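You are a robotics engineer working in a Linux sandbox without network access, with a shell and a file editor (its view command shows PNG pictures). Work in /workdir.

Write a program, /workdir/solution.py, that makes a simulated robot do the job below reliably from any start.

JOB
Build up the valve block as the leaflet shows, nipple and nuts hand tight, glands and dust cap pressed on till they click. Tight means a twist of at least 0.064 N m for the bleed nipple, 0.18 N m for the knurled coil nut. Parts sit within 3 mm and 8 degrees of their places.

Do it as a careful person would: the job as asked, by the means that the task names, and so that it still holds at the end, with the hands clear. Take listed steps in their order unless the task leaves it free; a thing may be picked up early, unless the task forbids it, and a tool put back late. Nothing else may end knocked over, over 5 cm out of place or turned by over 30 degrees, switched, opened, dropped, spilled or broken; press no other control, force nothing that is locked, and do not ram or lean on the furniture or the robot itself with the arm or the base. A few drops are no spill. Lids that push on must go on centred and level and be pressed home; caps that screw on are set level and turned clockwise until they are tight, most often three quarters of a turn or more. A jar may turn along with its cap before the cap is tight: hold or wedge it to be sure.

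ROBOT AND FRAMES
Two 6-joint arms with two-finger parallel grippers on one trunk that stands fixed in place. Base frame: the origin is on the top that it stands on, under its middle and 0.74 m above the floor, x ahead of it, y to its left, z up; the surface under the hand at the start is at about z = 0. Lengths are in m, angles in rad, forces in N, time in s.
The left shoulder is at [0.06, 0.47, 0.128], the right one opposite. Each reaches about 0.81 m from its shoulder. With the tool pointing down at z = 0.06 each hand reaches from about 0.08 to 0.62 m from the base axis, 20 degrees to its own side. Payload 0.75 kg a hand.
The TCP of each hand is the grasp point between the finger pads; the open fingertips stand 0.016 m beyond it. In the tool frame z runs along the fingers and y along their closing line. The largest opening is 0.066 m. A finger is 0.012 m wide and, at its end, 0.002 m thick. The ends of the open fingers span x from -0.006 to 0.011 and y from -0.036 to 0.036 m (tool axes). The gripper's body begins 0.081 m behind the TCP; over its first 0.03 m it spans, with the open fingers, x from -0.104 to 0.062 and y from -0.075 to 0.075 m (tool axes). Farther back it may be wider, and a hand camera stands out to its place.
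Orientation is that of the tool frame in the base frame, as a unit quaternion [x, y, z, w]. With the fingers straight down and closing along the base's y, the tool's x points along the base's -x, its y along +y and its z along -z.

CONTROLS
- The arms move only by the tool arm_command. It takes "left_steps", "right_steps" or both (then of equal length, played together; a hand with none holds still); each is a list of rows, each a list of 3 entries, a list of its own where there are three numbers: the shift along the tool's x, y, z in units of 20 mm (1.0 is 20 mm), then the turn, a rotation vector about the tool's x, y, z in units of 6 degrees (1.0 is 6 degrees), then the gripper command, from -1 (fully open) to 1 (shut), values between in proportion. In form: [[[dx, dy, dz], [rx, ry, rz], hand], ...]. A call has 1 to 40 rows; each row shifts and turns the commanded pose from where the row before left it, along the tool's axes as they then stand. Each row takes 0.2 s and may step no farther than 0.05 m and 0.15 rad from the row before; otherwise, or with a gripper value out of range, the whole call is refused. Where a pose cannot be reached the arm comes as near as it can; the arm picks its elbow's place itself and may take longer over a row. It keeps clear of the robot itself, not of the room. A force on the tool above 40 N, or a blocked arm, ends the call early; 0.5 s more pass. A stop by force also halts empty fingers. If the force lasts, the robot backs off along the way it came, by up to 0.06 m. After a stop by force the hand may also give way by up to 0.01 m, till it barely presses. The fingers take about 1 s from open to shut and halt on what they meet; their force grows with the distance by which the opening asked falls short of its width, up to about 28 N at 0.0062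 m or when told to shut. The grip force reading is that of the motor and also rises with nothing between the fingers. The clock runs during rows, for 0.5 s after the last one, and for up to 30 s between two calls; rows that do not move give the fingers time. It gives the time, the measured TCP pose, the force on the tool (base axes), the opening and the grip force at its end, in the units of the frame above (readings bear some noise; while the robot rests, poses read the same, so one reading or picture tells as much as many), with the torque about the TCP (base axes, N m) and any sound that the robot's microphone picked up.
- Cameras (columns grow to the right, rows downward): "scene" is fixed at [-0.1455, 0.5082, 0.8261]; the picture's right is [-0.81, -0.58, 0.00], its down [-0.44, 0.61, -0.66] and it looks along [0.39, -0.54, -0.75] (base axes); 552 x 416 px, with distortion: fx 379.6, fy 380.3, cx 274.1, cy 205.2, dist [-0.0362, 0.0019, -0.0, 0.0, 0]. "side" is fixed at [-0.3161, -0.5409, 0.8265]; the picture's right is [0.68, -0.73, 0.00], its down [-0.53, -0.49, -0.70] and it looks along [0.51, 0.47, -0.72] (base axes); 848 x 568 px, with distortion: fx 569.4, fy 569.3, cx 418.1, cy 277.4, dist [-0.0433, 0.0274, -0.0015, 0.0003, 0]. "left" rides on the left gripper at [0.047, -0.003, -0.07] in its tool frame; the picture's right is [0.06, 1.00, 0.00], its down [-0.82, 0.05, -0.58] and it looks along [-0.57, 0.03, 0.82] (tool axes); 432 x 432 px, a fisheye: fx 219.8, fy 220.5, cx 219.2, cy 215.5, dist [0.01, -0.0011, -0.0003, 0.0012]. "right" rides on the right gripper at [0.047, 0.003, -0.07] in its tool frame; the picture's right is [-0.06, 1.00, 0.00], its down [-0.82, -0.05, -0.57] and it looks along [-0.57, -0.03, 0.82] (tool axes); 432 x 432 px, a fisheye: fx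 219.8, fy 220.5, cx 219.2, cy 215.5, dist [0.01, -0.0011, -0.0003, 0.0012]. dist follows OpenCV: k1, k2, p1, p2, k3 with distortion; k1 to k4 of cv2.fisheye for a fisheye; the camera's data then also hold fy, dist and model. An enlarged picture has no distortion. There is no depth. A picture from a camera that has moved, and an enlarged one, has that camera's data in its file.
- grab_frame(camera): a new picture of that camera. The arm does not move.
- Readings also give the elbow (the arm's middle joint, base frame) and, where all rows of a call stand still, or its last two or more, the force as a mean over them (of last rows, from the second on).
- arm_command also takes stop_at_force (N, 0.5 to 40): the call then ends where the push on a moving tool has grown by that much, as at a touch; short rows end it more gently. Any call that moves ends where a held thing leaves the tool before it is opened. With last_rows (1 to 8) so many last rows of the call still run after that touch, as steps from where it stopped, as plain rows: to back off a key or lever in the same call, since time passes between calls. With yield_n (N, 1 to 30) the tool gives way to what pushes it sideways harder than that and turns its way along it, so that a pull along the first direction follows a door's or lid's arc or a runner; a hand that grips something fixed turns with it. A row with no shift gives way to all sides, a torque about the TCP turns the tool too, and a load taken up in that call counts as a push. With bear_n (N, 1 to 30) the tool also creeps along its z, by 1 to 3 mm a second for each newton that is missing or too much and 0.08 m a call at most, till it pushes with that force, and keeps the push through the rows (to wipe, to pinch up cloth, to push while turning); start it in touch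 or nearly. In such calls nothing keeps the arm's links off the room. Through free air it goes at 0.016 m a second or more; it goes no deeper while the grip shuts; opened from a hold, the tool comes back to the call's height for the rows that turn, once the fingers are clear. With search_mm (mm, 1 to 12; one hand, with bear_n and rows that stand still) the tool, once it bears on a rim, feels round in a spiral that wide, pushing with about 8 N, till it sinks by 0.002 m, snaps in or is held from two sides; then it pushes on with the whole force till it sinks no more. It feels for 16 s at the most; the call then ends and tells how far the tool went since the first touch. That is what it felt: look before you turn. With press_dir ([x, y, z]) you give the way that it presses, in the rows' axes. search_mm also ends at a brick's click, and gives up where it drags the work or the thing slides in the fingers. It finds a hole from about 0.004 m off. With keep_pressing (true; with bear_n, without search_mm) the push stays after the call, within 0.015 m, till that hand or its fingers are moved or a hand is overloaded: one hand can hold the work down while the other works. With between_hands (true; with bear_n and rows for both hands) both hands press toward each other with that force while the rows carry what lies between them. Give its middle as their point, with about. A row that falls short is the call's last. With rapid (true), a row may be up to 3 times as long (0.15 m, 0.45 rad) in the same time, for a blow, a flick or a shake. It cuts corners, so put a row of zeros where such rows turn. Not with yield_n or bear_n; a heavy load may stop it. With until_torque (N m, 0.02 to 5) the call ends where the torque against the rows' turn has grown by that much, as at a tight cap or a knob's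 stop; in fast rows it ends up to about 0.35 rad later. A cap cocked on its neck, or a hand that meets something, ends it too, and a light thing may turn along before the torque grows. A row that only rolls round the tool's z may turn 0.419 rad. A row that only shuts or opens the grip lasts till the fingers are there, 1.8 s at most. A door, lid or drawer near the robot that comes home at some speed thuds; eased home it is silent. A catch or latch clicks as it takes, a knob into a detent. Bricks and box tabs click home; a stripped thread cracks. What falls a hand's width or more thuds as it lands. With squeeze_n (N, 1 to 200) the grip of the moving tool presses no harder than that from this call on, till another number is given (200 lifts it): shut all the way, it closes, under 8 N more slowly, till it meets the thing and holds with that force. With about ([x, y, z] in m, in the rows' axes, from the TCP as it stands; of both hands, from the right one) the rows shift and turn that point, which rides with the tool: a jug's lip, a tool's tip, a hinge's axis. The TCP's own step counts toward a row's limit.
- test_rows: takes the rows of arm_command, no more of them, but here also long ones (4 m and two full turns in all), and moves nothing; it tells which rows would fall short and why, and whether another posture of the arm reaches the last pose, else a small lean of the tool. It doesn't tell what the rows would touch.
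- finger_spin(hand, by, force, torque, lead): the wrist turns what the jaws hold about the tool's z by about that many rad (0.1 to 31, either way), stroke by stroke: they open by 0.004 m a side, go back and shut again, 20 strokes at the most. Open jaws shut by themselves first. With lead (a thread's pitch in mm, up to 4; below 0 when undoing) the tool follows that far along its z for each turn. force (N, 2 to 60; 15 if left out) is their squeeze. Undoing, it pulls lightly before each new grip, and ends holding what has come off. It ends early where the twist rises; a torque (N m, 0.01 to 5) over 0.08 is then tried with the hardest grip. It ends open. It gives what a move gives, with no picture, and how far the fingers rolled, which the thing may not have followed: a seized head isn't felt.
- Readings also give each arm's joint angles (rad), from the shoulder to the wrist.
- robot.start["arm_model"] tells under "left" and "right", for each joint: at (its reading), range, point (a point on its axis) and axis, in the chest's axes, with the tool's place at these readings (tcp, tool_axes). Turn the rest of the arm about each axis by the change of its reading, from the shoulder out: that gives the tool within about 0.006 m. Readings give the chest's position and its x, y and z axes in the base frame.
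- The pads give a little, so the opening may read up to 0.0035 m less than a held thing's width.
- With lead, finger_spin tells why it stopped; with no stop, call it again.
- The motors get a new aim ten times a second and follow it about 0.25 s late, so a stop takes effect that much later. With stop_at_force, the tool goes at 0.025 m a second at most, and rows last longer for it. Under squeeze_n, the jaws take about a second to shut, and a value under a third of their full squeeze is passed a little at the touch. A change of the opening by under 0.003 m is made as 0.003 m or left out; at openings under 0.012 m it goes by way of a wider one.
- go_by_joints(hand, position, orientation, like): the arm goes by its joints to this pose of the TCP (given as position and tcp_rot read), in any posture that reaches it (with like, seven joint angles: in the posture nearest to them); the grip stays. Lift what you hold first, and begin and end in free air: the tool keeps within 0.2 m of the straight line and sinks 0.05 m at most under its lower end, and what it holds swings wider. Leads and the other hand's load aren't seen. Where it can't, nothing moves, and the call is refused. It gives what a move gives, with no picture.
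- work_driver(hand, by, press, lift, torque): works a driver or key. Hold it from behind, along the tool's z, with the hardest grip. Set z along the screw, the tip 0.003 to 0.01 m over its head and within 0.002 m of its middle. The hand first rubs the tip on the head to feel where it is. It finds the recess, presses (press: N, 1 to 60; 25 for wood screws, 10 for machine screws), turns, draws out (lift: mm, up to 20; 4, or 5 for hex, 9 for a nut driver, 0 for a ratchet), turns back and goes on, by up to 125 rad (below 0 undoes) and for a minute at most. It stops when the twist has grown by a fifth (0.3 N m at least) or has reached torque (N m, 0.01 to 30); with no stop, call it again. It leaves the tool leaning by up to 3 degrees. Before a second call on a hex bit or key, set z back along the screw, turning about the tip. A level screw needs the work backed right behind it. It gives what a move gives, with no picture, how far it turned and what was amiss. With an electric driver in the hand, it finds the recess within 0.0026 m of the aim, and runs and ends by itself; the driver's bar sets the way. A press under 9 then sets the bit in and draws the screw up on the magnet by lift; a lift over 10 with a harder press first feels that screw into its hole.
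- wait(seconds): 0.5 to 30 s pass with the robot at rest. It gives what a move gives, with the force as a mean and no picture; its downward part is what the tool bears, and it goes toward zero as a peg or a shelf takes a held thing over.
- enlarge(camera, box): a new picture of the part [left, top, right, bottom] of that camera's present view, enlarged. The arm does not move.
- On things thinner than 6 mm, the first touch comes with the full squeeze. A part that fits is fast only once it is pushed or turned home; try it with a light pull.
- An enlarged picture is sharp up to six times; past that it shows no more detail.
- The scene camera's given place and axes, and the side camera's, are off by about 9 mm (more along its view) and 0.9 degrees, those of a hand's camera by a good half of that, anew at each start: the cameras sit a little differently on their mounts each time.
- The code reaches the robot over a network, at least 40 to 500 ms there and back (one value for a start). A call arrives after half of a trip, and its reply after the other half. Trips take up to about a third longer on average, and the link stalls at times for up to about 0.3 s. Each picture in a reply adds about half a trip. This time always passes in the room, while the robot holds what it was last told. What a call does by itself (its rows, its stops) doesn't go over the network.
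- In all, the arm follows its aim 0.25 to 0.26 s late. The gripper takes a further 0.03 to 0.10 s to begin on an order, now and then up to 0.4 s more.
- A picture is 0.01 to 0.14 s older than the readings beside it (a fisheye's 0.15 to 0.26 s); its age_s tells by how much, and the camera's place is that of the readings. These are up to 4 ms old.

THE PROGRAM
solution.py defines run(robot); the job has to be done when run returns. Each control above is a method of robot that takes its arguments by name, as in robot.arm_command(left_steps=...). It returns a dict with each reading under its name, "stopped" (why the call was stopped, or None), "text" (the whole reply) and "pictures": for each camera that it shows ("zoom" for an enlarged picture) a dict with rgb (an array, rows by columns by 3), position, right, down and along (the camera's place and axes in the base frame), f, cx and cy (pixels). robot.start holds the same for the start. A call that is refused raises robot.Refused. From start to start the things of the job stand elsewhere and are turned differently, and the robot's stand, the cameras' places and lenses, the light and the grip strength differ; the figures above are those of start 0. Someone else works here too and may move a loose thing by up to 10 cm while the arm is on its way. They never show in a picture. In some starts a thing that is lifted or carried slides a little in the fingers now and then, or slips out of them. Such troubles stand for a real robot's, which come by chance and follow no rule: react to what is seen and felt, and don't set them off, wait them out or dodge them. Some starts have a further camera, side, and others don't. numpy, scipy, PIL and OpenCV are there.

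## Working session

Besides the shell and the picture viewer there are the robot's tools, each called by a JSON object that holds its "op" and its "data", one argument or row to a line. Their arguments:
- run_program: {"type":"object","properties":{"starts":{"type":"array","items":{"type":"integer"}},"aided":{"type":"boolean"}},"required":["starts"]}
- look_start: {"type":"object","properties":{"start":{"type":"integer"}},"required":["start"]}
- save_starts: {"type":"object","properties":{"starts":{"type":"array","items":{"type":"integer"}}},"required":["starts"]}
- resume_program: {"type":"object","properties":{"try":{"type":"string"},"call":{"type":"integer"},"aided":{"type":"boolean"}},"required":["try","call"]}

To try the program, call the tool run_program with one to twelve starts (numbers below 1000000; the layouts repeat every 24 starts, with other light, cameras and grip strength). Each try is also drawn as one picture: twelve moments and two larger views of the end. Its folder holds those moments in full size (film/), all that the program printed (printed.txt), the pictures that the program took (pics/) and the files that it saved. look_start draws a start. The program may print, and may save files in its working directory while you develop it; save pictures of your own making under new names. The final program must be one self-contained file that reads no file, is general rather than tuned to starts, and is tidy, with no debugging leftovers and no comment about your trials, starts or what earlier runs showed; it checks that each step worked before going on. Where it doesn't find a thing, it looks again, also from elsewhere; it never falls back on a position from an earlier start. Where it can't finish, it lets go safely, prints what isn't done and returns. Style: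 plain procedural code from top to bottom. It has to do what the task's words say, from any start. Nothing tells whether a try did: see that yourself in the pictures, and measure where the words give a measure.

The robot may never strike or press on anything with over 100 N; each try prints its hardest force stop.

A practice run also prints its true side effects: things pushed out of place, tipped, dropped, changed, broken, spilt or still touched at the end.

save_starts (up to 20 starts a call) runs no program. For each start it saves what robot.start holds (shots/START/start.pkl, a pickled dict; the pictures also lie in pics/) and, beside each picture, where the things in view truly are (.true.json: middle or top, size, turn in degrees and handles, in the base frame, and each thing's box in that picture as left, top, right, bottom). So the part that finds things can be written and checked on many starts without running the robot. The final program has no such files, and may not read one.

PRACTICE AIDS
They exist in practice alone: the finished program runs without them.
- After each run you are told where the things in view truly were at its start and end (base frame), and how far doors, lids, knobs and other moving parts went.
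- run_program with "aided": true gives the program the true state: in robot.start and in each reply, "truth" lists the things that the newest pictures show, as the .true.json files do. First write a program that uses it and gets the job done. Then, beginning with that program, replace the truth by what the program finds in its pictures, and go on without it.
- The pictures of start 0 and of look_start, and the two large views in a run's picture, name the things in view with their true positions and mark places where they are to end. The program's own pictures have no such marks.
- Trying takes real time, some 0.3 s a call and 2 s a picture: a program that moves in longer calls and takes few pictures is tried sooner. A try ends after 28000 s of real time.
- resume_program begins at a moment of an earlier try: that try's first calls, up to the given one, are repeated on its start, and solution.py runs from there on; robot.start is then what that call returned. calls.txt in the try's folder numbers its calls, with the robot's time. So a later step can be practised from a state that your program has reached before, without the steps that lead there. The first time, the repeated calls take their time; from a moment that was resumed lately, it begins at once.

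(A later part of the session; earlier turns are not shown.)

```bash
cd /workdir && ls && wc -l src/*.py dev/*.py && cat mk.sh
```

```text
__pycache__
dev
mk.sh
pics
runs
shots
solution.py
src
start0
t1.py
t10.py
t11.py
t12.py
t13.py
t14.py
t15.py
t16.py
t17.py
t18.py
t19.py
t2.py
t20.py
t21.py
t22.py
t23.py
t3.py
t4.py
t5.py
t6.py
t7.py
t8.py
t9.py
v
  112 src/a_geom.py
  215 src/b_arm.py
  265 src/c_vision.py
  142 src/d_room.py
   95 src/e_block.py
  222 src/g_handle.py
   29 dev/base0.py
   67 dev/base1.py
   10 dev/blk1.py
   72 dev/cal1.py
   60 dev/exp1.py
   42 dev/fake.py
   12 dev/mont.py
   34 dev/show.py
   87 dev/vis1.py
   24 dev/wrap.py
 1488 total
#!/bin/bash
cd /workdir; cat src/*.py dev/wrap.py dev/$1.py > solution.py; python3 -m py_compile solution.py
```

```bash
cd /workdir && cat src/a_geom.py src/b_arm.py
```

```text
"""Builds up the disconnect valve block as its leaflet shows.

Each hand camera is first calibrated on the block. The parts are then looked for on the
table and fitted in the leaflet's order. Every part is measured where it stands, again in
the fingers and once more in its place. Lengths are in m, unless a table says mm.
"""
import cv2
import numpy as np
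from scipy.spatial.transform import Rotation

MM = 0.001
HANDS = ('left', 'right')

# The block's frame lies on the table under its middle, x toward the nipple, y toward the tubes.
BLOCK_HALF = (0.086, 0.050)
BLOCK_TOP = 0.050
TUBE_TOP = 0.102
BORES = [(-0.056, -0.025), (-0.002, -0.025)]
PORTS = [(0.056, -0.025)]
TUBES = [(-0.058, 0.025), (0.0, 0.025), (0.058, 0.025)]

# Sizes in mm from a part's own foot. outline: radius and height of its corners; rings: further
# visible circles; rest: height of its foot where it is laid out; tips: height of the fingertips
# when it is held, width: its width there; mouth and seat: height of its foot over the table when
# it first meets its place and when it is home; squeeze: the grip in N.
KINDS = {
    'piston': dict(outline=[(13.9, 0), (14.7, 0.8), (14.7, 17.2), (13.9, 18), (6, 18), (6, 48.5), (4.5, 50)],
                   rings=[(14.7, 6.5), (14.7, 9.5)],
                   rest=0, tips=35, width=12, mouth=50, seat=20, squeeze=200, places=BORES),
    'gland': dict(outline=[(14.5, 0), (14.5, 8), (19, 8), (19, 16), (18, 17)], rings=[(6.4, 17)],
                  rest=0, tips=9.5, width=38, mouth=70, seat=42, squeeze=200, places=BORES),
    'nipple': dict(outline=[(5, 0), (5, 9), (7, 9), (7, 20), (6.1, 21), (3.1, 21), (3.1, 24.6), (4.2, 27),
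                            (4.2, 28.5), (2.45, 32)], rings=[],
                   rest=21, tips=11.5, width=14, mouth=50, seat=41, squeeze=200, places=PORTS),
    'cap': dict(outline=[(7.2, 0), (7.2, 12), (5.5, 15)], rings=[],
                rest=0, tips=4, width=14.4, mouth=73, seat=62, squeeze=12, places=PORTS),
    'plunger': dict(outline=[(4.2, 0), (5.1, 0.9), (5.1, 45.1), (4.2, 46)], rings=[(5.1, 30), (5.1, 32)],
                    rest=12, tips=34, width=10.2, mouth=102, seat=64, squeeze=200, places=TUBES),
    'seal': dict(outline=[(14, 0), (14, 4), (13, 5)], rings=[(9.2, 5)],
                 rest=30, tips=-1, width=28, mouth=102, seat=50, squeeze=5, places=TUBES),
    'coil': dict(outline=[(17.5, 0), (19, 1.5), (19, 38.5), (17.5, 40)], rings=[(9.5, 40), (8.3, 38.8)],
                 rest=0, tips=22, width=38, mouth=102, seat=55, squeeze=200, places=TUBES),
    'nut': dict(outline=[(13, 0), (13, 20.5), (11.5, 22)], rings=[],
                rest=0, tips=4, width=26, mouth=102, seat=95, squeeze=200, places=TUBES),
}

ARM = {}
WORLD = {}


class Trouble(Exception):
    """A step could not be done."""


# ---------------------------------------------------------------- frames

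def rot(vector):
    return cv2.Rodrigues(np.asarray(vector, float))[0]


def rot_z(angle):
    return rot([0, 0, angle])


def rotvec(matrix):
    return Rotation.from_matrix(matrix).as_rotvec()


def frame(axes, place):
    pose = np.eye(4)
    pose[:3, :3] = axes
    pose[:3, 3] = place
    return pose


def upright(place, yaw=0.0):
    return frame(rot_z(yaw), place)


def inverse(pose):
    return frame(pose[:3, :3].T, -pose[:3, :3].T @ pose[:3, 3])


def apply(pose, points):
    return np.asarray(points) @ pose[:3, :3].T + pose[:3, 3]


def nudged(pose, change):
    return pose @ frame(rot(change[3:]), change[:3])


def shifted(pose, shift):
    return frame(pose[:3, :3], pose[:3, 3] + shift)


def yaw_of(pose):
    return np.arctan2(pose[1, 0] - pose[0, 1], pose[0, 0] + pose[1, 1])


def tilt_of(pose):
    return np.arccos(np.clip(pose[2, 2], -1, 1))


def wrap(angle, period=2 * np.pi):
    return (angle + period / 2) % period - period / 2


def squared_up(columns):
    u, _, vt = np.linalg.svd(np.array(columns, float).T)
    return u @ vt


# ---------------------------------------------------------------- arms

JOINTS = [0, 1, 3, 4, 5, 6]
SLIDING = np.array([2.5, 11, 7, 2, 3, 2.5]) * 0.001     # how far a moving joint trails its aim, rad
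STICKING = np.array([3, 13, 10, 3, 6, 4]) * 0.001       # how far off its aim a joint may rest, rad
STIFFNESS = np.array([43, 265, 227, 10.4, 37, 10.4])    # N m per rad
PAD = np.array([0.003, 0, 0.016])                       # between the fingertips, in the tool frame
WRIST = 0.2                                             # from the TCP back to the wrist's middle
STRETCH = 0.587                                         # from the shoulder to the wrist at the most
FULLY_OPEN = 0.066


def learn_arms(start):
    chest = np.array(start['chest position'])
    for hand in HANDS:
        model = start['arm_model'][hand]
        axes = np.array(model['axis'])[JOINTS]
        points = np.array(model['point'])[JOINTS] + chest
        tool = frame(squared_up(model['tool_axes']), np.array(model['tcp']) + chest)
        lens = start['pictures'][hand]
        zero = np.array(model['at'])[JOINTS]
        ARM[hand] = dict(zero=zero, axes=axes / np.linalg.norm(axes, axis=1)[:, None], points=points, tool=tool,
                         limits=np.array(model['range'])[JOINTS], shoulder=points[1], side=np.sign(points[1][1]),
                         lens=lens, mount=inverse(tool) @ camera_pose(lens), error=np.zeros(12),
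                         q=zero, aim=zero, drift=np.zeros(6), opening=FULLY_OPEN, reply=start, sounds='')


def forward(hand, q):
    """Gives the tool's pose as it is read at the joint angles q, and its Jacobian."""
    arm = ARM[hand]
    pose = np.eye(4)
    axes, points = np.empty((6, 3)), np.empty((6, 3))
    for i in range(6):
        axes[i] = pose[:3, :3] @ arm['axes'][i]
        points[i] = apply(pose, arm['points'][i])
        turn = rot(arm['axes'][i] * (q[i] - arm['zero'][i]))
        pose = pose @ frame(turn, arm['points'][i] - turn @ arm['points'][i])
    pose = pose @ arm['tool']
    return pose, np.vstack([np.cross(axes, pose[:3, 3] - points).T, axes.T])


def pose_gap(goal, pose):
    return np.r_[goal[:3, 3] - pose[:3, 3], rotvec(goal[:3, :3] @ pose[:3, :3].T)]


def backward(hand, goal, q):
    """Gives the joint angles near q at which the tool's pose reads as goal."""
    q = np.array(q, float)
    for _ in range(30):
        pose, jacobian = forward(hand, q)
        step = np.linalg.solve(jacobian.T @ jacobian + 1e-6 * np.eye(6), jacobian.T @ pose_gap(goal, pose))
        q += step * min(1, 0.4 / max(np.abs(step).max(), 1e-9))
        q[2] = max(q[2], 0.2)
        if np.abs(step).max() < 1e-5:
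            break
    return q


def true_tool(hand, q=None):
    arm = ARM[hand]
    return forward(hand, (arm['q'] if q is None else q) + arm['error'][:6])[0]


def true_mount(hand):
    return nudged(ARM[hand]['mount'], ARM[hand]['error'][6:])


def bearing(hand, place):
    way = np.asarray(place)[:2] - ARM[hand]['shoulder'][:2]
    return np.arctan2(way[1], way[0])


def roll_of(hand, pose):
    """Gives how far the tool is turned about the vertical, out of the arm's own plane."""
    return wrap(np.arctan2(-pose[0, 1], pose[1, 1]) - bearing(hand, apply(pose, [0, 0, -WRIST])))


def tool_axes(yaw, lean=0.0):
    """Gives the axes of a tool that points down, leant about its closing line."""
    return rot_z(yaw) @ np.diag([-1.0, 1, -1]) @ rot([0, lean, 0])


def joints_for(hand, pose, near=None):
    """Gives the joint readings at which the tool truly has this pose."""
    arm = ARM[hand]
    if near is None:
        near = [-arm['side'] * bearing(hand, pose[:3, 3]), 0.2, 1.5, 0, 1.4, arm['side'] * roll_of(hand, pose)]
    return backward(hand, pose, near + arm['error'][:6]) - arm['error'][:6]


def reach_left(hand, pose):
    """Gives the room left before the arm is stretched or the wrist is wound up, in m."""
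    arm = ARM[hand]
    stretch = np.linalg.norm(apply(pose, [0, 0, -WRIST]) - arm['shoulder'])
    return min(STRETCH - stretch, stretch - 0.125, (2.85 - abs(roll_of(hand, pose))) * 0.1)


def take_reply(hand, reply):
    arm = ARM[hand]
    read = frame(Rotation.from_quat(reply[hand + '_tcp_rot']).as_matrix(), reply[hand + '_position'])
    q = np.array(reply[hand + '_joint angles'])[JOINTS]
    pose, jacobian = forward(hand, q)
    weights = 1 / np.array([0.00006] * 3 + [0.0008] * 3)
    system = np.vstack([jacobian * weights[:, None], np.eye(6) / 0.0004])
    arm['q'] = q + np.linalg.lstsq(system, np.r_[pose_gap(read, pose) * weights, np.zeros(6)], rcond=None)[0]
    arm['reply'] = reply
    arm['sounds'] += reply['text'].lower()


def sag(hand, q):
    """Gives by how much the joints come to rest beyond their aims under the arm's weight."""
    lever = -forward(hand, q)[1][2]
    return np.array([0, 0.05 * lever[1] - 0.006, 0.035 * lever[2], 0, 0, 0]) + ARM[hand]['drift']


def fix_aim(robot, hand):
    """Makes the pose that the rows count from known again. The hand must be in free air."""
    arm = ARM[hand]
    aim = arm['q'] - sag(hand, arm['q'])
    pose = forward(hand, aim)[0]
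    try:
        take_reply(hand, robot.go_by_joints(hand=hand, position=pose[:3, 3].tolist(),
                                            orientation=Rotation.from_matrix(pose[:3, :3]).as_quat().tolist(),
                                            like=arm['reply'][hand + '_joint angles']))
    except robot.Refused:
        return
    arm['aim'] = aim
    arm['unsure'] = False


def play(robot, hand, aims, opening=None, **options):
    """Sends joint aims as rows. Gives the reason if the robot stopped them."""
    arm = ARM[hand]
    if opening is not None:
        arm['opening'] = float(np.clip(opening, 0, FULLY_OPEN))
    grip = 1 - 2 * arm['opening'] / FULLY_OPEN
    rows, passed, last = [], [], arm['aim']
    pose = forward(hand, last)[0]
    for aim in aims:
        gap = pose_gap(forward(hand, aim)[0], pose)
        count = int(max(np.linalg.norm(gap[:3]) / 0.046, np.linalg.norm(gap[3:]) / 0.14)) + 1
        for between in np.linspace(last, aim, count + 1)[1:]:
            after = forward(hand, between)[0]
            step = inverse(pose) @ after
            rows.append([(step[:3, 3] / 0.02).tolist(), (rotvec(step[:3, :3]) / np.radians(6)).tolist(), grip])
            passed.append(between)
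            pose = after
        last = aim
    for first in range(0, len(rows), 40):
        reply = robot.arm_command(**{hand + '_steps': rows[first:first + 40]}, **options)
        take_reply(hand, reply)
        arm['aim'] = passed[first:first + 40][-1]
        if reply['stopped']:
            arm['aim'] = arm['q'] - sag(hand, arm['q'])
            arm['unsure'] = True
            return reply['stopped']
    return None


def straight(hand, start, end, pace=0.03):
    """Gives joint angles from start to end that keep the TCP on a straight line."""
    a, b = forward(hand, start)[0], forward(hand, end)[0]
    turn = max(np.abs(end - start).max(), np.linalg.norm(pose_gap(b, a)[3:]))
    count = int(max(np.linalg.norm(b[:3, 3] - a[:3, 3]) / pace, turn / 0.115)) + 2
    evenly = np.arange(1, count + 1) / count
    way, bend = [], 0
    for share in evenly - 0.5 * np.sin(2 * np.pi * evenly) / (2 * np.pi) * min(1, 6 / count):
        guess = start + (end - start) * share
        pose = frame(forward(hand, guess)[0][:3, :3], a[:3, 3] + (b[:3, 3] - a[:3, 3]) * share)
        way.append(backward(hand, pose, guess + bend))
        bend = way[-1] - guess
    return way


def follow(robot, hand, way, push=0.0, opening=None, **options):
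    """Moves through the joint angles of way, ahead of weight and friction, bearing down with push N."""
    aims, last = [], ARM[hand]['q']
    moving = np.zeros(6)
    for q in way:
        moving = np.clip(moving + (q - last) / 0.003, -1, 1)
        load = -forward(hand, q)[1][2] * push / STIFFNESS
        aims.append(q - sag(hand, q) + SLIDING * np.clip(moving + load / 0.003, -1, 1) + load)
        last = q
    return play(robot, hand, aims, opening, **options)


def go(robot, hand, pose, pace=0.03, **options):
    """Moves the tool straight to a pose nearby."""
    q = ARM[hand]['q']
    return follow(robot, hand, straight(hand, q, joints_for(hand, pose, q), pace), **options)


def settle(robot, hand, goal, point, within, tries=5):
    """Brings a point of the tool to where it is at the joint angles goal.

    A fading shiver frees the joints from friction; what is still missing is added to the next aim.
    """
    arm = ARM[hand]
    for attempt in range(tries + 1):
        miss = apply(true_tool(hand), point) - apply(true_tool(hand, goal), point)
        if attempt == tries or (np.hypot(*miss[:2]) < within and abs(miss[2]) < 0.0012):
            break
        middle = goal - sag(hand, goal)
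        shiver = [middle + STICKING * size * (-1) ** i for i, size in enumerate(np.linspace(1.9, 0.6, 10))]
        if play(robot, hand, shiver + [middle]):
            break
        arm['drift'] = np.clip(arm['drift'] + 0.5 * (arm['q'] - goal), -0.03, 0.03)
    return miss


def set_fingers(robot, hand, opening, **options):
    play(robot, hand, [ARM[hand]['aim']], opening, **options)
    return ARM[hand]['reply'][hand + '_opening']
```

```bash
cd /workdir && cat src/c_vision.py src/d_room.py src/e_block.py
```

```text
# ---------------------------------------------------------------- pictures

def camera_pose(picture):
    return frame(squared_up([picture['right'], picture['down'], picture['along']]), picture['position'])


def project(picture, points):
    """Gives the pixels of points that are given in the camera's frame."""
    middle = [picture['cx'], picture['cy']]
    if picture.get('model') == 'fisheye':
        off = np.hypot(points[:, 0], points[:, 1]) + 1e-12
        angle = np.arctan2(off, points[:, 2])
        bent = angle * np.polyval([*picture['dist'][3::-1], 1], angle ** 2)
        return points[:, :2] * (bent / off)[:, None] * [picture['f'], picture['fy']] + middle
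    return picture['f'] * points[:, :2] / np.maximum(points[:, 2:], 1e-4) + middle


def inside(picture, pixels, border=3):
    size = np.array(picture['rgb'].shape[1::-1])
    return ((pixels > border) & (pixels < size - 1 - border)).all(axis=-1)


def unhidden(picture, pixels):
    """Tells which pixels lie in the picture and beside the fingers."""
    seen = inside(picture, pixels)
    u, v = np.round(pixels[seen]).astype(int).T
    seen[seen] = picture['fingers'][v, u] == 0
    return seen


def finger_outline(gap):
    """Gives the corners of the finger on the tool's +y side, for jaws that are gap apart."""
    corners = [(9, 0, 16), (-2, 0, 16), (9, 2.5, 16), (-2, 2.5, 16), (14, 2, -10), (14, 14.5, -10),
               (-15, 3, -20), (-15, 18, -20), (18, 5, -45), (18, 28, -45), (-20, 5, -45), (-20, 28, -45)]
    return np.array(corners) * MM + [0, gap / 2, 0]


def photograph(robot, hand, box):
    """Takes an enlarged picture and adds the camera's true pose and a mask of the fingers to it."""
    arm = ARM[hand]
    picture = dict(robot.enlarge(camera=hand, box=[int(round(b)) for b in box])['pictures']['zoom'])
    arm['q'] = backward(hand, camera_pose(picture) @ inverse(arm['mount']), arm['q'])
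    picture['q'] = arm['q']
    picture['pose'] = true_tool(hand) @ true_mount(hand)
    picture['soft'] = cv2.GaussianBlur(np.sqrt(picture['rgb'].astype(np.float32)) * 16, (0, 0), 0.9)
    picture['fingers'] = np.zeros(picture['rgb'].shape[:2], np.uint8)
    for side in (1, -1):
        corners = finger_outline(arm['reply'][hand + '_opening']) * [1, side, 1]
        pixels = np.clip(project(picture, apply(inverse(true_mount(hand)), corners)), -9000, 9000)
        cv2.fillConvexPoly(picture['fingers'], cv2.convexHull(pixels.astype(np.int32)), 1)
    return picture


def photograph_around(robot, hand, points, margin):
    """Takes an enlarged picture that holds these points with a margin round them."""
    local = apply(inverse(true_tool(hand) @ true_mount(hand)), points)
    pixels = project(ARM[hand]['lens'], local)
    low, high = pixels.min(axis=0), pixels.max(axis=0)
    half = (high - low).max() / 2 + margin * ARM[hand]['lens']['f'] / np.linalg.norm(local, axis=1).mean()
    half = np.clip(half, 40, 150)
    middle = np.clip((low + high) / 2, half, np.array(ARM[hand]['lens']['rgb'].shape[1::-1]) - half)
    return photograph(robot, hand, np.r_[middle - half, middle + half])


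# An edge model is a function of the eye's place. It gives points on the edges that can be
# seen from there, with the edges' directions, in the thing's own frame.

def circle(x, y, z, radius, count=40):
    angle = np.arange(count) * 2 * np.pi / count
    return (np.c_[x + radius * np.cos(angle), y + radius * np.sin(angle), np.full(count, z)],
            np.c_[-np.sin(angle), np.cos(angle), np.zeros(count)])


def segment(start, end, count=8):
    start, end = np.array(start, float), np.array(end, float)
    shares = (np.arange(count) + 0.5) / count
    return start + shares[:, None] * (end - start), np.tile((end - start) / np.linalg.norm(end - start), (count, 1))


def flanks(x, y, low, high, radius, eye, count=8):
    way = eye[:2] - [x, y]
    facing, spread = np.arctan2(way[1], way[0]), np.arccos(min(radius / np.linalg.norm(way), 1))
    return [segment([x + radius * np.cos(a), y + radius * np.sin(a), low],
                    [x + radius * np.cos(a), y + radius * np.sin(a), high], count)
            for a in (facing + spread, facing - spread)]


def hidden(points, eye, posts):
    """Tells which points lie behind upright cylinders (x, y, low, high, radius)."""
    behind = np.zeros(len(points), bool)
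    way = eye - points
    for x, y, low, high, radius in posts:
        enter, leave = np.sort(np.clip((np.array([[low], [high]]) - points[:, 2]) / (way[:, 2] + 1e-12), 0, 1), axis=0)
        off = points[:, :2] - [x, y]
        nearest = np.clip(-(off * way[:, :2]).sum(1) / ((way[:, :2] ** 2).sum(1) + 1e-12), enter, leave)
        behind |= (leave > enter + 1e-4) & (np.linalg.norm(off + nearest[:, None] * way[:, :2], axis=1) < radius)
    return behind


def visible(edges, eye, posts):
    points, directions = np.vstack([e[0] for e in edges]), np.vstack([e[1] for e in edges])
    seen = ~hidden(points, eye, posts)
    return points[seen], directions[seen]


def posts_of(kind, foot=(0, 0, 0), grown=-0.00015):
    outline = np.array(KINDS[kind]['outline']) * MM
    return [(foot[0], foot[1], foot[2] + a[1], foot[2] + b[1], min(a[0], b[0]) + grown)
            for a, b in zip(outline, outline[1:]) if b[1] > a[1]]


def key_edges(kind, eye):
    """Gives the edges that show how a part is turned: the nipple's hexagon, the coil's connector."""
    if kind == 'coil':
        corners = np.array([(7, 18.5, 36), (7, 28.8, 36), (-7, 28.8, 36), (-7, 18.5, 36)]) * MM
        return [segment(a, b) for a, b in zip(corners, corners[1:])]
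    edges = []
    if kind == 'nipple':
        for facing in np.arange(6) * np.pi / 3:
            turn = rot_z(facing) * MM
            edges.append(segment(turn @ [7, -4, 20], turn @ [7, 4, 20], 6))
            edges.append(segment(turn @ [6.1, -3.5, 21], turn @ [6.1, 3.5, 21], 4))
            if (turn.T @ eye)[0] > 0.01 * MM:
                edges.append(segment(turn @ [7, -4, 9], turn @ [7, 4, 9], 6))
                edges += [segment(turn @ [7, y, 9], turn @ [7, y, 20], 4) for y in (-4.04, 4.04)]
    return edges


def part_model(kind, sunk=-1.0, keyed=True):
    """Gives the edge model of a part that is hidden up to sunk over its foot."""
    outline = [c for c in KINDS[kind]['outline'] if kind != 'nipple' or not 6 < c[0] < 8]
    outline, rings = np.array(outline) * MM, np.array(KINDS[kind]['rings']) * MM

    def model(eye):
        edges = [circle(0, 0, z, radius, 24 + int(radius / 0.0008)) for radius, z in [*outline, *rings]]
        for a, b in zip(outline, outline[1:]):
            if a[0] == b[0] and b[1] - a[1] > 0.003:
                edges += flanks(0, 0, a[1], b[1], a[0], eye, 3 + int((b[1] - a[1]) / 0.003))
        posts = posts_of(kind)
        if kind == 'coil':
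            posts[-1] = (0, 0, 0.0385, 0.0386, 0.0188)
        points, directions = visible(edges + (key_edges(kind, eye) if keyed else []), eye, posts)
        return points[points[:, 2] > sunk], directions[points[:, 2] > sunk]
    return model


def block_model(eye):
    """Gives the edges of the block that the parts fitted so far leave in sight."""
    x, y = BLOCK_HALF
    corners = [(-x, -y, BLOCK_TOP), (x, -y, BLOCK_TOP), (x, y, BLOCK_TOP), (-x, y, BLOCK_TOP)]
    edges = [segment(corners[i - 1], corners[i], 40 if i % 2 else 24) for i in range(4)]
    edges += [circle(*bore, BLOCK_TOP, 0.0155) for bore in BORES] + [circle(*PORTS[0], BLOCK_TOP, 0.0056, 20)]
    posts = []
    for tube in TUBES:
        edges += [circle(*tube, TUBE_TOP - 0.0002, 0.0055, 24)]
        edges += flanks(*tube, BLOCK_TOP + 0.005, TUBE_TOP - 0.003, 0.008, eye)
        posts.append((*tube, BLOCK_TOP, TUBE_TOP - 0.0007, 0.0077))
    for kind, place in WORLD['fitted']:
        posts += posts_of(kind, (*place, KINDS[kind]['seat'] * MM), 0.001)
    return visible(edges, eye, posts)


def edge_normals(picture, pose, points, directions):
    pixels = project(picture, apply(pose, points))
    along = project(picture, apply(pose, points + 1e-4 * directions)) - pixels
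    along /= np.linalg.norm(along, axis=1)[:, None] + 1e-12
    return pixels, np.c_[-along[:, 1], along[:, 0]]


def find_edges(picture, pixels, normals, reach):
    """Looks for an edge within reach across each pixel. Gives where it is and whether there is one."""
    steps = np.arange(-reach - 1, reach + 1.01, 0.5)
    along = np.c_[-normals[:, 1], normals[:, 0]]
    profile = 0
    for aside in (-1.5, 0, 1.5):
        grid = ((pixels + aside * along)[:, None] + steps[None, :, None] * normals[:, None]).astype(np.float32)
        profile = profile + cv2.remap(picture['soft'], grid[..., 0], grid[..., 1], cv2.INTER_LINEAR,
                                      borderMode=cv2.BORDER_REPLICATE) / 3
    steps, slope = steps[1:-1], np.sqrt(((profile[:, 2:] - profile[:, :-2]) ** 2).mean(2))
    peaks = np.zeros_like(slope)
    peaks[:, 1:-1] = slope[:, 1:-1] * ((slope[:, 1:-1] >= slope[:, :-2]) & (slope[:, 1:-1] > slope[:, 2:]))
    liking = np.minimum(peaks, 25) ** 0.7 * np.exp(-0.5 * (steps / (0.6 * reach)) ** 2)
    best, rows = np.clip(liking.argmax(1), 1, len(steps) - 2), np.arange(len(pixels))
    a, b, c = slope[rows, best - 1], slope[rows, best], slope[rows, best + 1]
    offset = steps[best] + 0.25 * np.clip((a - c) / np.minimum(a - 2 * b + c, -1e-6), -1, 1)
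    return pixels + offset[:, None] * normals, peaks[rows, best] > 2.5


def edge_maps(soft, full=8.0, spread=3):
    """Gives, for twelve directions across an edge, how clearly such an edge lies near each pixel."""
    across_x, across_y = cv2.Sobel(soft, cv2.CV_32F, 1, 0) / 8, cv2.Sobel(soft, cv2.CV_32F, 0, 1) / 8
    maps = []
    for angle in np.arange(12) * np.pi / 12:
        cos, sin = np.float32(np.cos(angle)), np.float32(np.sin(angle))
        across = np.linalg.norm(across_x * cos + across_y * sin, axis=2)
        along = np.linalg.norm(across_y * cos - across_x * sin, axis=2)
        clear = cv2.dilate(np.clip((across - 2 * along) / full, 0, 1), np.ones((spread, spread)))
        maps.append(cv2.GaussianBlur(clear, (0, 0), 1.2))
    return maps


def direction_bins(normals):
    return np.round(np.arctan2(normals[:, 1], normals[:, 0]) / np.pi * 12).astype(int) % 12


def best_shift(picture, pose, model, reach):
    """Slides the model's edges over the picture. Gives the shift in pixels at which they match best."""
    if 'edges' not in picture:
        picture['edges'] = edge_maps(picture['soft'])
    pixels, normals = edge_normals(picture, pose, *model(inverse(pose)[:3, 3]))
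    seen = unhidden(picture, pixels)
    maps = [np.pad(m, reach) for m in picture['edges']]
    match = np.zeros((2 * reach + 1, 2 * reach + 1), np.float32)
    for (u, v), k in zip(np.round(pixels[seen]).astype(int), direction_bins(normals[seen])):
        match += maps[k][v:v + 2 * reach + 1, u:u + 2 * reach + 1]
    return np.array(np.unravel_index(match.argmax(), match.shape)[::-1]) - reach


def slid(picture, pose, model, reach, ways):
    """Moves a pose (in the camera's frame) along two of its own directions to the best match."""
    for _ in range(2):
        middle = model(inverse(pose)[:3, 3])[0].mean(axis=0)
        pixels = project(picture, apply(pose, np.vstack([middle, middle + np.array(ways) * MM])))
        amounts = np.linalg.solve((pixels[1:] - pixels[0]).T, best_shift(picture, pose, model, reach))
        pose = pose @ upright(amounts @ np.array(ways) * MM)
        reach = min(reach, 12)
    return pose


def fit(picture, pose, model, doubt, reaches=(6, 4, 3, 2, 2), expected=None):
    """Fits a pose (in the camera's frame) to the edges. Gives it and the share of edges that agree.

    doubt tells how far the pose may lie from the expected one, along and about its own axes.
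    """
    expected = pose if expected is None else expected
    prior = np.diag(1 / np.array(doubt) ** 2)
    share = 0.0
    for reach in reaches:
        points, directions = model(inverse(pose)[:3, 3])
        pixels, normals = edge_normals(picture, pose, points, directions)
        seen = unhidden(picture, pixels)
        if seen.sum() < 15:
            return pose, 0.0
        found, there = find_edges(picture, pixels[seen], normals[seen], reach)
        points, normals, found = points[seen][there], normals[seen][there], found[there]
        for narrowing in (1, 1.5, 2, 2.5):
            misses = [((project(picture, apply(nudged(pose, change), points)) - found) * normals).sum(1)
                      for change in np.vstack([np.zeros(6), np.eye(6) * 1e-5])]
            jacobian = (np.array(misses[1:]) - misses[0]).T / 1e-5
            weights = 1 / (1 + (misses[0] / max(0.5, reach * 0.4 / narrowing)) ** 2) ** 2
            away = inverse(expected) @ pose
            pull = jacobian.T @ (weights * misses[0]) + prior @ np.r_[away[:3, 3], rotvec(away[:3, :3])]
            pose = nudged(pose, -np.linalg.solve(jacobian.T @ (jacobian * weights[:, None]) + prior, pull))
        share = (np.abs(misses[0]) < 1.0).sum() / seen.sum()
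    return pose, share


def top_view(picture, layer, height, corner, size, step):
    """Redraws a layer of the picture as seen from straight above, true for things at this height."""
    x, y = np.meshgrid(corner[0] + np.arange(size[0]) * step, corner[1] + np.arange(size[1]) * step)
    local = apply(inverse(picture['pose']), np.c_[x.ravel(), y.ravel(), np.full(x.size, height)])
    grid = project(picture, local).astype(np.float32).reshape(*x.shape, 2)
    return cv2.remap(layer, grid[..., 0], grid[..., 1], cv2.INTER_LINEAR)


# ---------------------------------------------------------------- keeping clear

MAST = (np.array([0, 0, 0.087]), np.array([-0.163, 0, 0.571]))
CARRY = 0.126       # a thing or fingertip at this height passes over everything on the table


def box_points(xs, ys, zs, step=14):
    grid = np.meshgrid(*[np.linspace(a, b, int((b - a) / step) + 2) for a, b in (xs, ys)], zs)
    return np.stack(grid, axis=-1).reshape(-1, 3) * MM


BODY = np.vstack([box_points((-28, 28), (-75, 75), (-72, -111)), box_points((-106, -42), (-24, 24), (-88, -150)),
                  box_points((42, 63), (-20, 20), (-56, -95)), box_points((-35, 35), (-35, 35), (-150, -210), 30)])


def hand_points(gap):
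    corners = finger_outline(gap)
    finger = np.vstack([corners] + [corners[a] + (corners[b] - corners[a]) * share for share in (0.25, 0.5, 0.75)
                                    for a, b in ((2, 5), (3, 7), (5, 9), (7, 11), (2, 3), (5, 7), (2, 7))])
    return np.vstack([finger, finger * [1, -1, 1], BODY])


def standing_things(leave_out=(), skip=None):
    """Gives all that stands on the table or the block as cylinders (x, y, top, radius)."""
    things = [(0, 0, 0.045, 0.047), (0, 0, 0.1, 0.036)]
    for hand in HANDS:
        things += [(*ARM[hand]['shoulder'][:2], 0.02, 0.105), (*ARM[hand]['shoulder'][:2], 0.16, 0.055)]
    things += WORLD['racks']
    for part in WORLD['parts']:
        if part is not skip:
            things += [(x, y, high, radius) for x, y, _, high, radius in posts_of(part['kind'], part['foot'], 0.001)]
            if part['kind'] == 'coil':
                things.append((*part['foot'][:2], 0.036, 0.03))
    if 'block' in WORLD:
        posts = [(*tube, 0, TUBE_TOP, 0.008) for tube in TUBES]
        for kind, place in WORLD['fitted']:
            posts += posts_of(kind, (*place, KINDS[kind]['seat'] * MM), 0.001)
        things += [(*apply(WORLD['block'], [x, y, 0])[:2], high, radius)
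                   for x, y, _, high, radius in posts if (x, y) not in leave_out]
    return np.array(things)


def clearance(points, things, over_block=False):
    """Gives how near the points come to the things, the block, the mast and the leaflet."""
    middle = points.mean(axis=0)
    near = things[(things[:, 2] > points[:, 2].min() - 0.03)
                  & (np.linalg.norm(things[:, :2] - middle[:2], axis=1) < things[:, 3] + 0.2)]
    way = MAST[1] - MAST[0]
    along = np.clip((points - MAST[0]) @ way / (way @ way), 0, 1)
    least = np.linalg.norm(points - MAST[0] - along[:, None] * way, axis=1).min() - 0.03
    low = points[points[:, 2] < 0.19]
    if len(near) and len(low):
        aside = np.hypot(low[:, None, 0] - near[:, 0], low[:, None, 1] - near[:, 1]) - near[:, 3]
        least = min(least, np.maximum(aside, low[:, None, 2] - near[:, 2]).min())
    if 'block' in WORLD:
        x, y, z = apply(inverse(WORLD['block']), points).T
        if not over_block:
            least = min(least, np.max([abs(x) - BLOCK_HALF[0], abs(y) - BLOCK_HALF[1], z - BLOCK_TOP], axis=0).min(),
                        np.max([abs(x) - 0.117, abs(y) - 0.043, z - 0.009], axis=0).min())
        least = min(least, np.max([0.89 * (0.19 + 0.5 * z - y), abs(x) - 0.26, z - 0.29], axis=0).min())
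    return least


def discomfort(room):
    """Turns a clearance into a cost that is nil from 25 mm on and steep under 5 mm."""
    return max(0, 0.025 - room) / 0.025 + max(0, 0.005 - room) / 0.001


def within_reach(hand, pose):
    """Gives the pose, drawn toward the shoulder as far as the arm's length needs."""
    way = apply(pose, [0, 0, -WRIST]) - ARM[hand]['shoulder']
    allowed = np.sqrt(max((STRETCH - 0.002) ** 2 - way[2] ** 2, 0.01))
    return shifted(pose, np.r_[way[:2] * min(0, allowed / np.hypot(*way[:2]) - 1), 0])


def travel(robot, hand, goal, hanging=0.0, opening=None):
    """Moves up, across and down to goal by the clearest of a few ways. hanging: a load's depth under the tips."""
    arm = ARM[hand]
    if arm.get('unsure'):
        go(robot, hand, within_reach(hand, shifted(true_tool(hand), [0, 0, 0.02])))
        fix_aim(robot, hand)
    here, things = true_tool(hand), standing_things()
    points = hand_points(max(arm['reply'][hand + '_opening'], opening or 0))

    def raised(pose):
        return within_reach(hand, shifted(pose, [0, 0, max(0, CARRY + hanging - apply(pose, PAD)[2])]))

    corners = [arm['q'], joints_for(hand, raised(here), arm['q']), joints_for(hand, raised(goal))]
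    corners.append(joints_for(hand, goal, corners[2]))
    a, b = true_tool(hand, corners[1]), true_tool(hand, corners[2])
    detours = [[]]
    for x in (0.2, 0.25):
        for y in (0.1, 0.22):
            for share in (0, 0.5, 1):
                place = [x, y * arm['side'], max(a[2, 3], b[2, 3])]
                roll = roll_of(hand, a) + share * (roll_of(hand, b) - roll_of(hand, a))
                detours.append([joints_for(hand, frame(tool_axes(bearing(hand, place) + roll), place))])
    best = None
    for detour in detours:
        stops = [corners[1], *detour, corners[2]]
        across = [q for start, end in zip(stops, stops[1:]) for q in straight(hand, start, end)]
        rooms = [clearance(apply(true_tool(hand, q), points), things) for q in across]
        shortfall = min(0.008, rooms[0], rooms[-1]) - min(rooms)
        if best is None or shortfall < best[0]:
            best = shortfall, across
        if shortfall < 0.002:
            break
    way = straight(hand, corners[0], corners[1], 0.015) if np.abs(corners[1] - corners[0]).max() > 0.01 else []
    way += best[1]
    if np.abs(corners[3] - corners[2]).max() > 0.001:
        way += straight(hand, corners[2], corners[3], 0.02)
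    return follow(robot, hand, way, opening=opening)


def viewpoint(hand, spot, height, aside=0.02, yaws=None, lean=0.0):
    """Gives a clear tool pose whose camera looks down on spot from this height, a little from aside."""
    things, points = standing_things(), hand_points(FULLY_OPEN)
    roll = roll_of(hand, true_tool(hand))
    choices = []
    for yaw in bearing(hand, spot) + np.arange(-2.7, 2.71, 0.3) if yaws is None else yaws:
        axes = tool_axes(yaw, lean)
        eye = np.r_[np.asarray(spot)[:2], 0] + rot_z(yaw) @ [-aside, 0, height]
        wanted = frame(axes, eye - axes @ ARM[hand]['mount'][:3, 3])
        pose = within_reach(hand, wanted)
        cost = discomfort(clearance(apply(pose, points), things)) + 30 * np.linalg.norm(pose[:3, 3] - wanted[:3, 3])
        choices.append((cost + 0.2 * abs(roll_of(hand, pose) - roll) + 50 * (reach_left(hand, pose) < 0), pose))
    return min(choices, key=lambda choice: choice[0])[1]


def park(robot, hand):
    place = [0.24, 0.41 * ARM[hand]['side'], 0.27]
    roll = np.clip(roll_of(hand, true_tool(hand)), -1, 1)
    travel(robot, hand, frame(tool_axes(bearing(hand, place) + roll), place))


def make_way(robot, hand):
    """Takes the other hand aside before this one works."""
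    if WORLD.get('busy') not in (None, hand):
        park(robot, WORLD['busy'])
    WORLD['busy'] = hand


# ---------------------------------------------------------------- the block and the calibration

FREE = (0.1, 0.1, 0.1, 1, 1, 1)
LEVEL = [(1, 0, 0), (0, 1, 0)]


def search_block(picture):
    """Looks for the block anywhere in the picture. Gives its pose in the camera's frame and the agreement."""
    step, corner, size, rim = 0.002, (-0.05, -0.25), 250, 60
    view = top_view(picture, picture['soft'], BLOCK_TOP, corner, (size, size), step)
    maps = [np.pad(m, rim) for m in edge_maps(view, 12.0, 4)]
    points, directions = block_model(np.array([0, 0, 1.0]))
    flat = points[:, 2] < BLOCK_TOP + MM
    guesses = []
    for yaw in np.radians(np.arange(0, 360, 4)):
        cells = np.round((points[flat] @ rot_z(yaw).T)[:, :2] / step).astype(int) + rim
        bins = direction_bins(directions[flat] @ rot_z(yaw + np.pi / 2).T)
        match = sum(maps[k][v:v + size, u:u + size] for (u, v), k in zip(cells, bins))
        v, u = np.unravel_index(match.argmax(), match.shape)
        guesses.append((match.max(), upright([corner[0] + u * step, corner[1] + v * step, 0], yaw)))
    guesses.sort(key=lambda guess: -guess[0])
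    fits = [fit(picture, inverse(picture['pose']) @ pose, block_model, FREE, (12, 10, 8, 6, 4, 3, 2, 2))
            for _, pose in guesses[:8]]
    return max(fits, key=lambda result: result[1])


def calibrate():
    """Finds the block's pose, the joints' offsets and the cameras' seats that explain all views of the block."""
    doubt = np.r_[1, 1, 10, ([0.03, 0.01, 0.01, 0.06, 0.03, 0.04] + [0.006] * 3 + [0.008] * 3) * 2]
    middle = upright([0, 0, 0.06])

    def misfit(values):
        WORLD['block'] = upright([values[0], values[1], 0], values[2])
        ARM['left']['error'], ARM['right']['error'] = values[3:15], values[15:]
        gaps = [pose_gap(true_tool(hand, q) @ true_mount(hand) @ seen @ middle, WORLD['block'] @ middle)
                for hand, q, seen in WORLD['views']]
        gaps = np.array(gaps) / ([0.0003] * 3 + [0.0025] * 3)
        return np.r_[values / doubt, gaps.ravel()]

    values = np.r_[WORLD['block'][:2, 3], yaw_of(WORLD['block']), ARM['left']['error'], ARM['right']['error']]
    for _ in range(3):
        now = misfit(values)
        jacobian = np.array([misfit(values + change) - now for change in np.eye(27) * 1e-6]).T / 1e-6
        values = values - np.linalg.lstsq(jacobian, now, rcond=None)[0]
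    return np.abs(misfit(values)[27:]).reshape(-1, 6).max(axis=1)


def view_block(robot, hand, anywhere):
    """Photographs the block and calibrates anew. Tells whether the block was seen."""
    if anywhere:
        picture = photograph(robot, hand, [65, 0, 365, 300])
        seen, share = search_block(picture)
    else:
        corners = [(x * BLOCK_HALF[0], y * BLOCK_HALF[1], BLOCK_TOP) for x in (-1, 1) for y in (-1, 1)]
        picture = photograph_around(robot, hand, apply(WORLD['block'], corners), 0.015)
        seen = slid(picture, inverse(picture['pose']) @ WORLD['block'], block_model, 50, LEVEL)
        seen, share = fit(picture, seen, block_model, FREE, (10, 8, 6, 4, 3, 2, 2))
    if share < 0.65:
        return False
    if not WORLD['views']:
        WORLD['block'] = picture['pose'] @ seen
    WORLD['views'].append((hand, picture['q'], seen))
    misfits = calibrate()
    if misfits.max() > 6 and len(misfits) > 2:
        del WORLD['views'][misfits.argmax()]
        calibrate()
    return True


def calibrate_hand(robot, hand):
    make_way(robot, hand)
    side = ARM[hand]['side']
    for x, y in ((0.2, 0.05), (0.25, 0.08), (0.17, 0.1), (0.3, 0.1), (0.22, 0.15)):
        travel(robot, hand, frame(tool_axes(0), [x, y * side, 0.23]))
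        if view_block(robot, hand, True):
            break
    else:
        raise Trouble('the valve block was not found')
    middle = apply(WORLD['block'], [0, 0, 0.06])
    heading = bearing(hand, middle)
    things, points = standing_things(), hand_points(FULLY_OPEN)
    for roll, inward, sideways in ((2.4, 0.15, 0), (1.6, 0.55, 0), (0.8, 0.25, 0.4), (0, 0.05, 0), (-0.5, 0.5, 0),
                                   (-1.2, 0.2, -0.3), (-2.3, 0.2, 0.1), (-1.5, 0.45, 0.3), (0.3, 0.3, -0.3)):
        lean = rot(rot_z(heading) @ [sideways * -side, -inward, 0])
        for outward in np.arange(0, 0.08, 0.01):
            axes = lean @ tool_axes(heading + roll * side)
            pose = within_reach(hand, frame(axes, middle + axes @ [-0.02, 0, -0.115] + [outward, 0, outward / 3]))
            if clearance(apply(pose, points), things) > 0.025:
                travel(robot, hand, pose)
                view_block(robot, hand, False)
                break
    if sum(view[0] == hand for view in WORLD['views']) < 5:
        raise Trouble('the %s camera could not be calibrated on the block' % hand)
```

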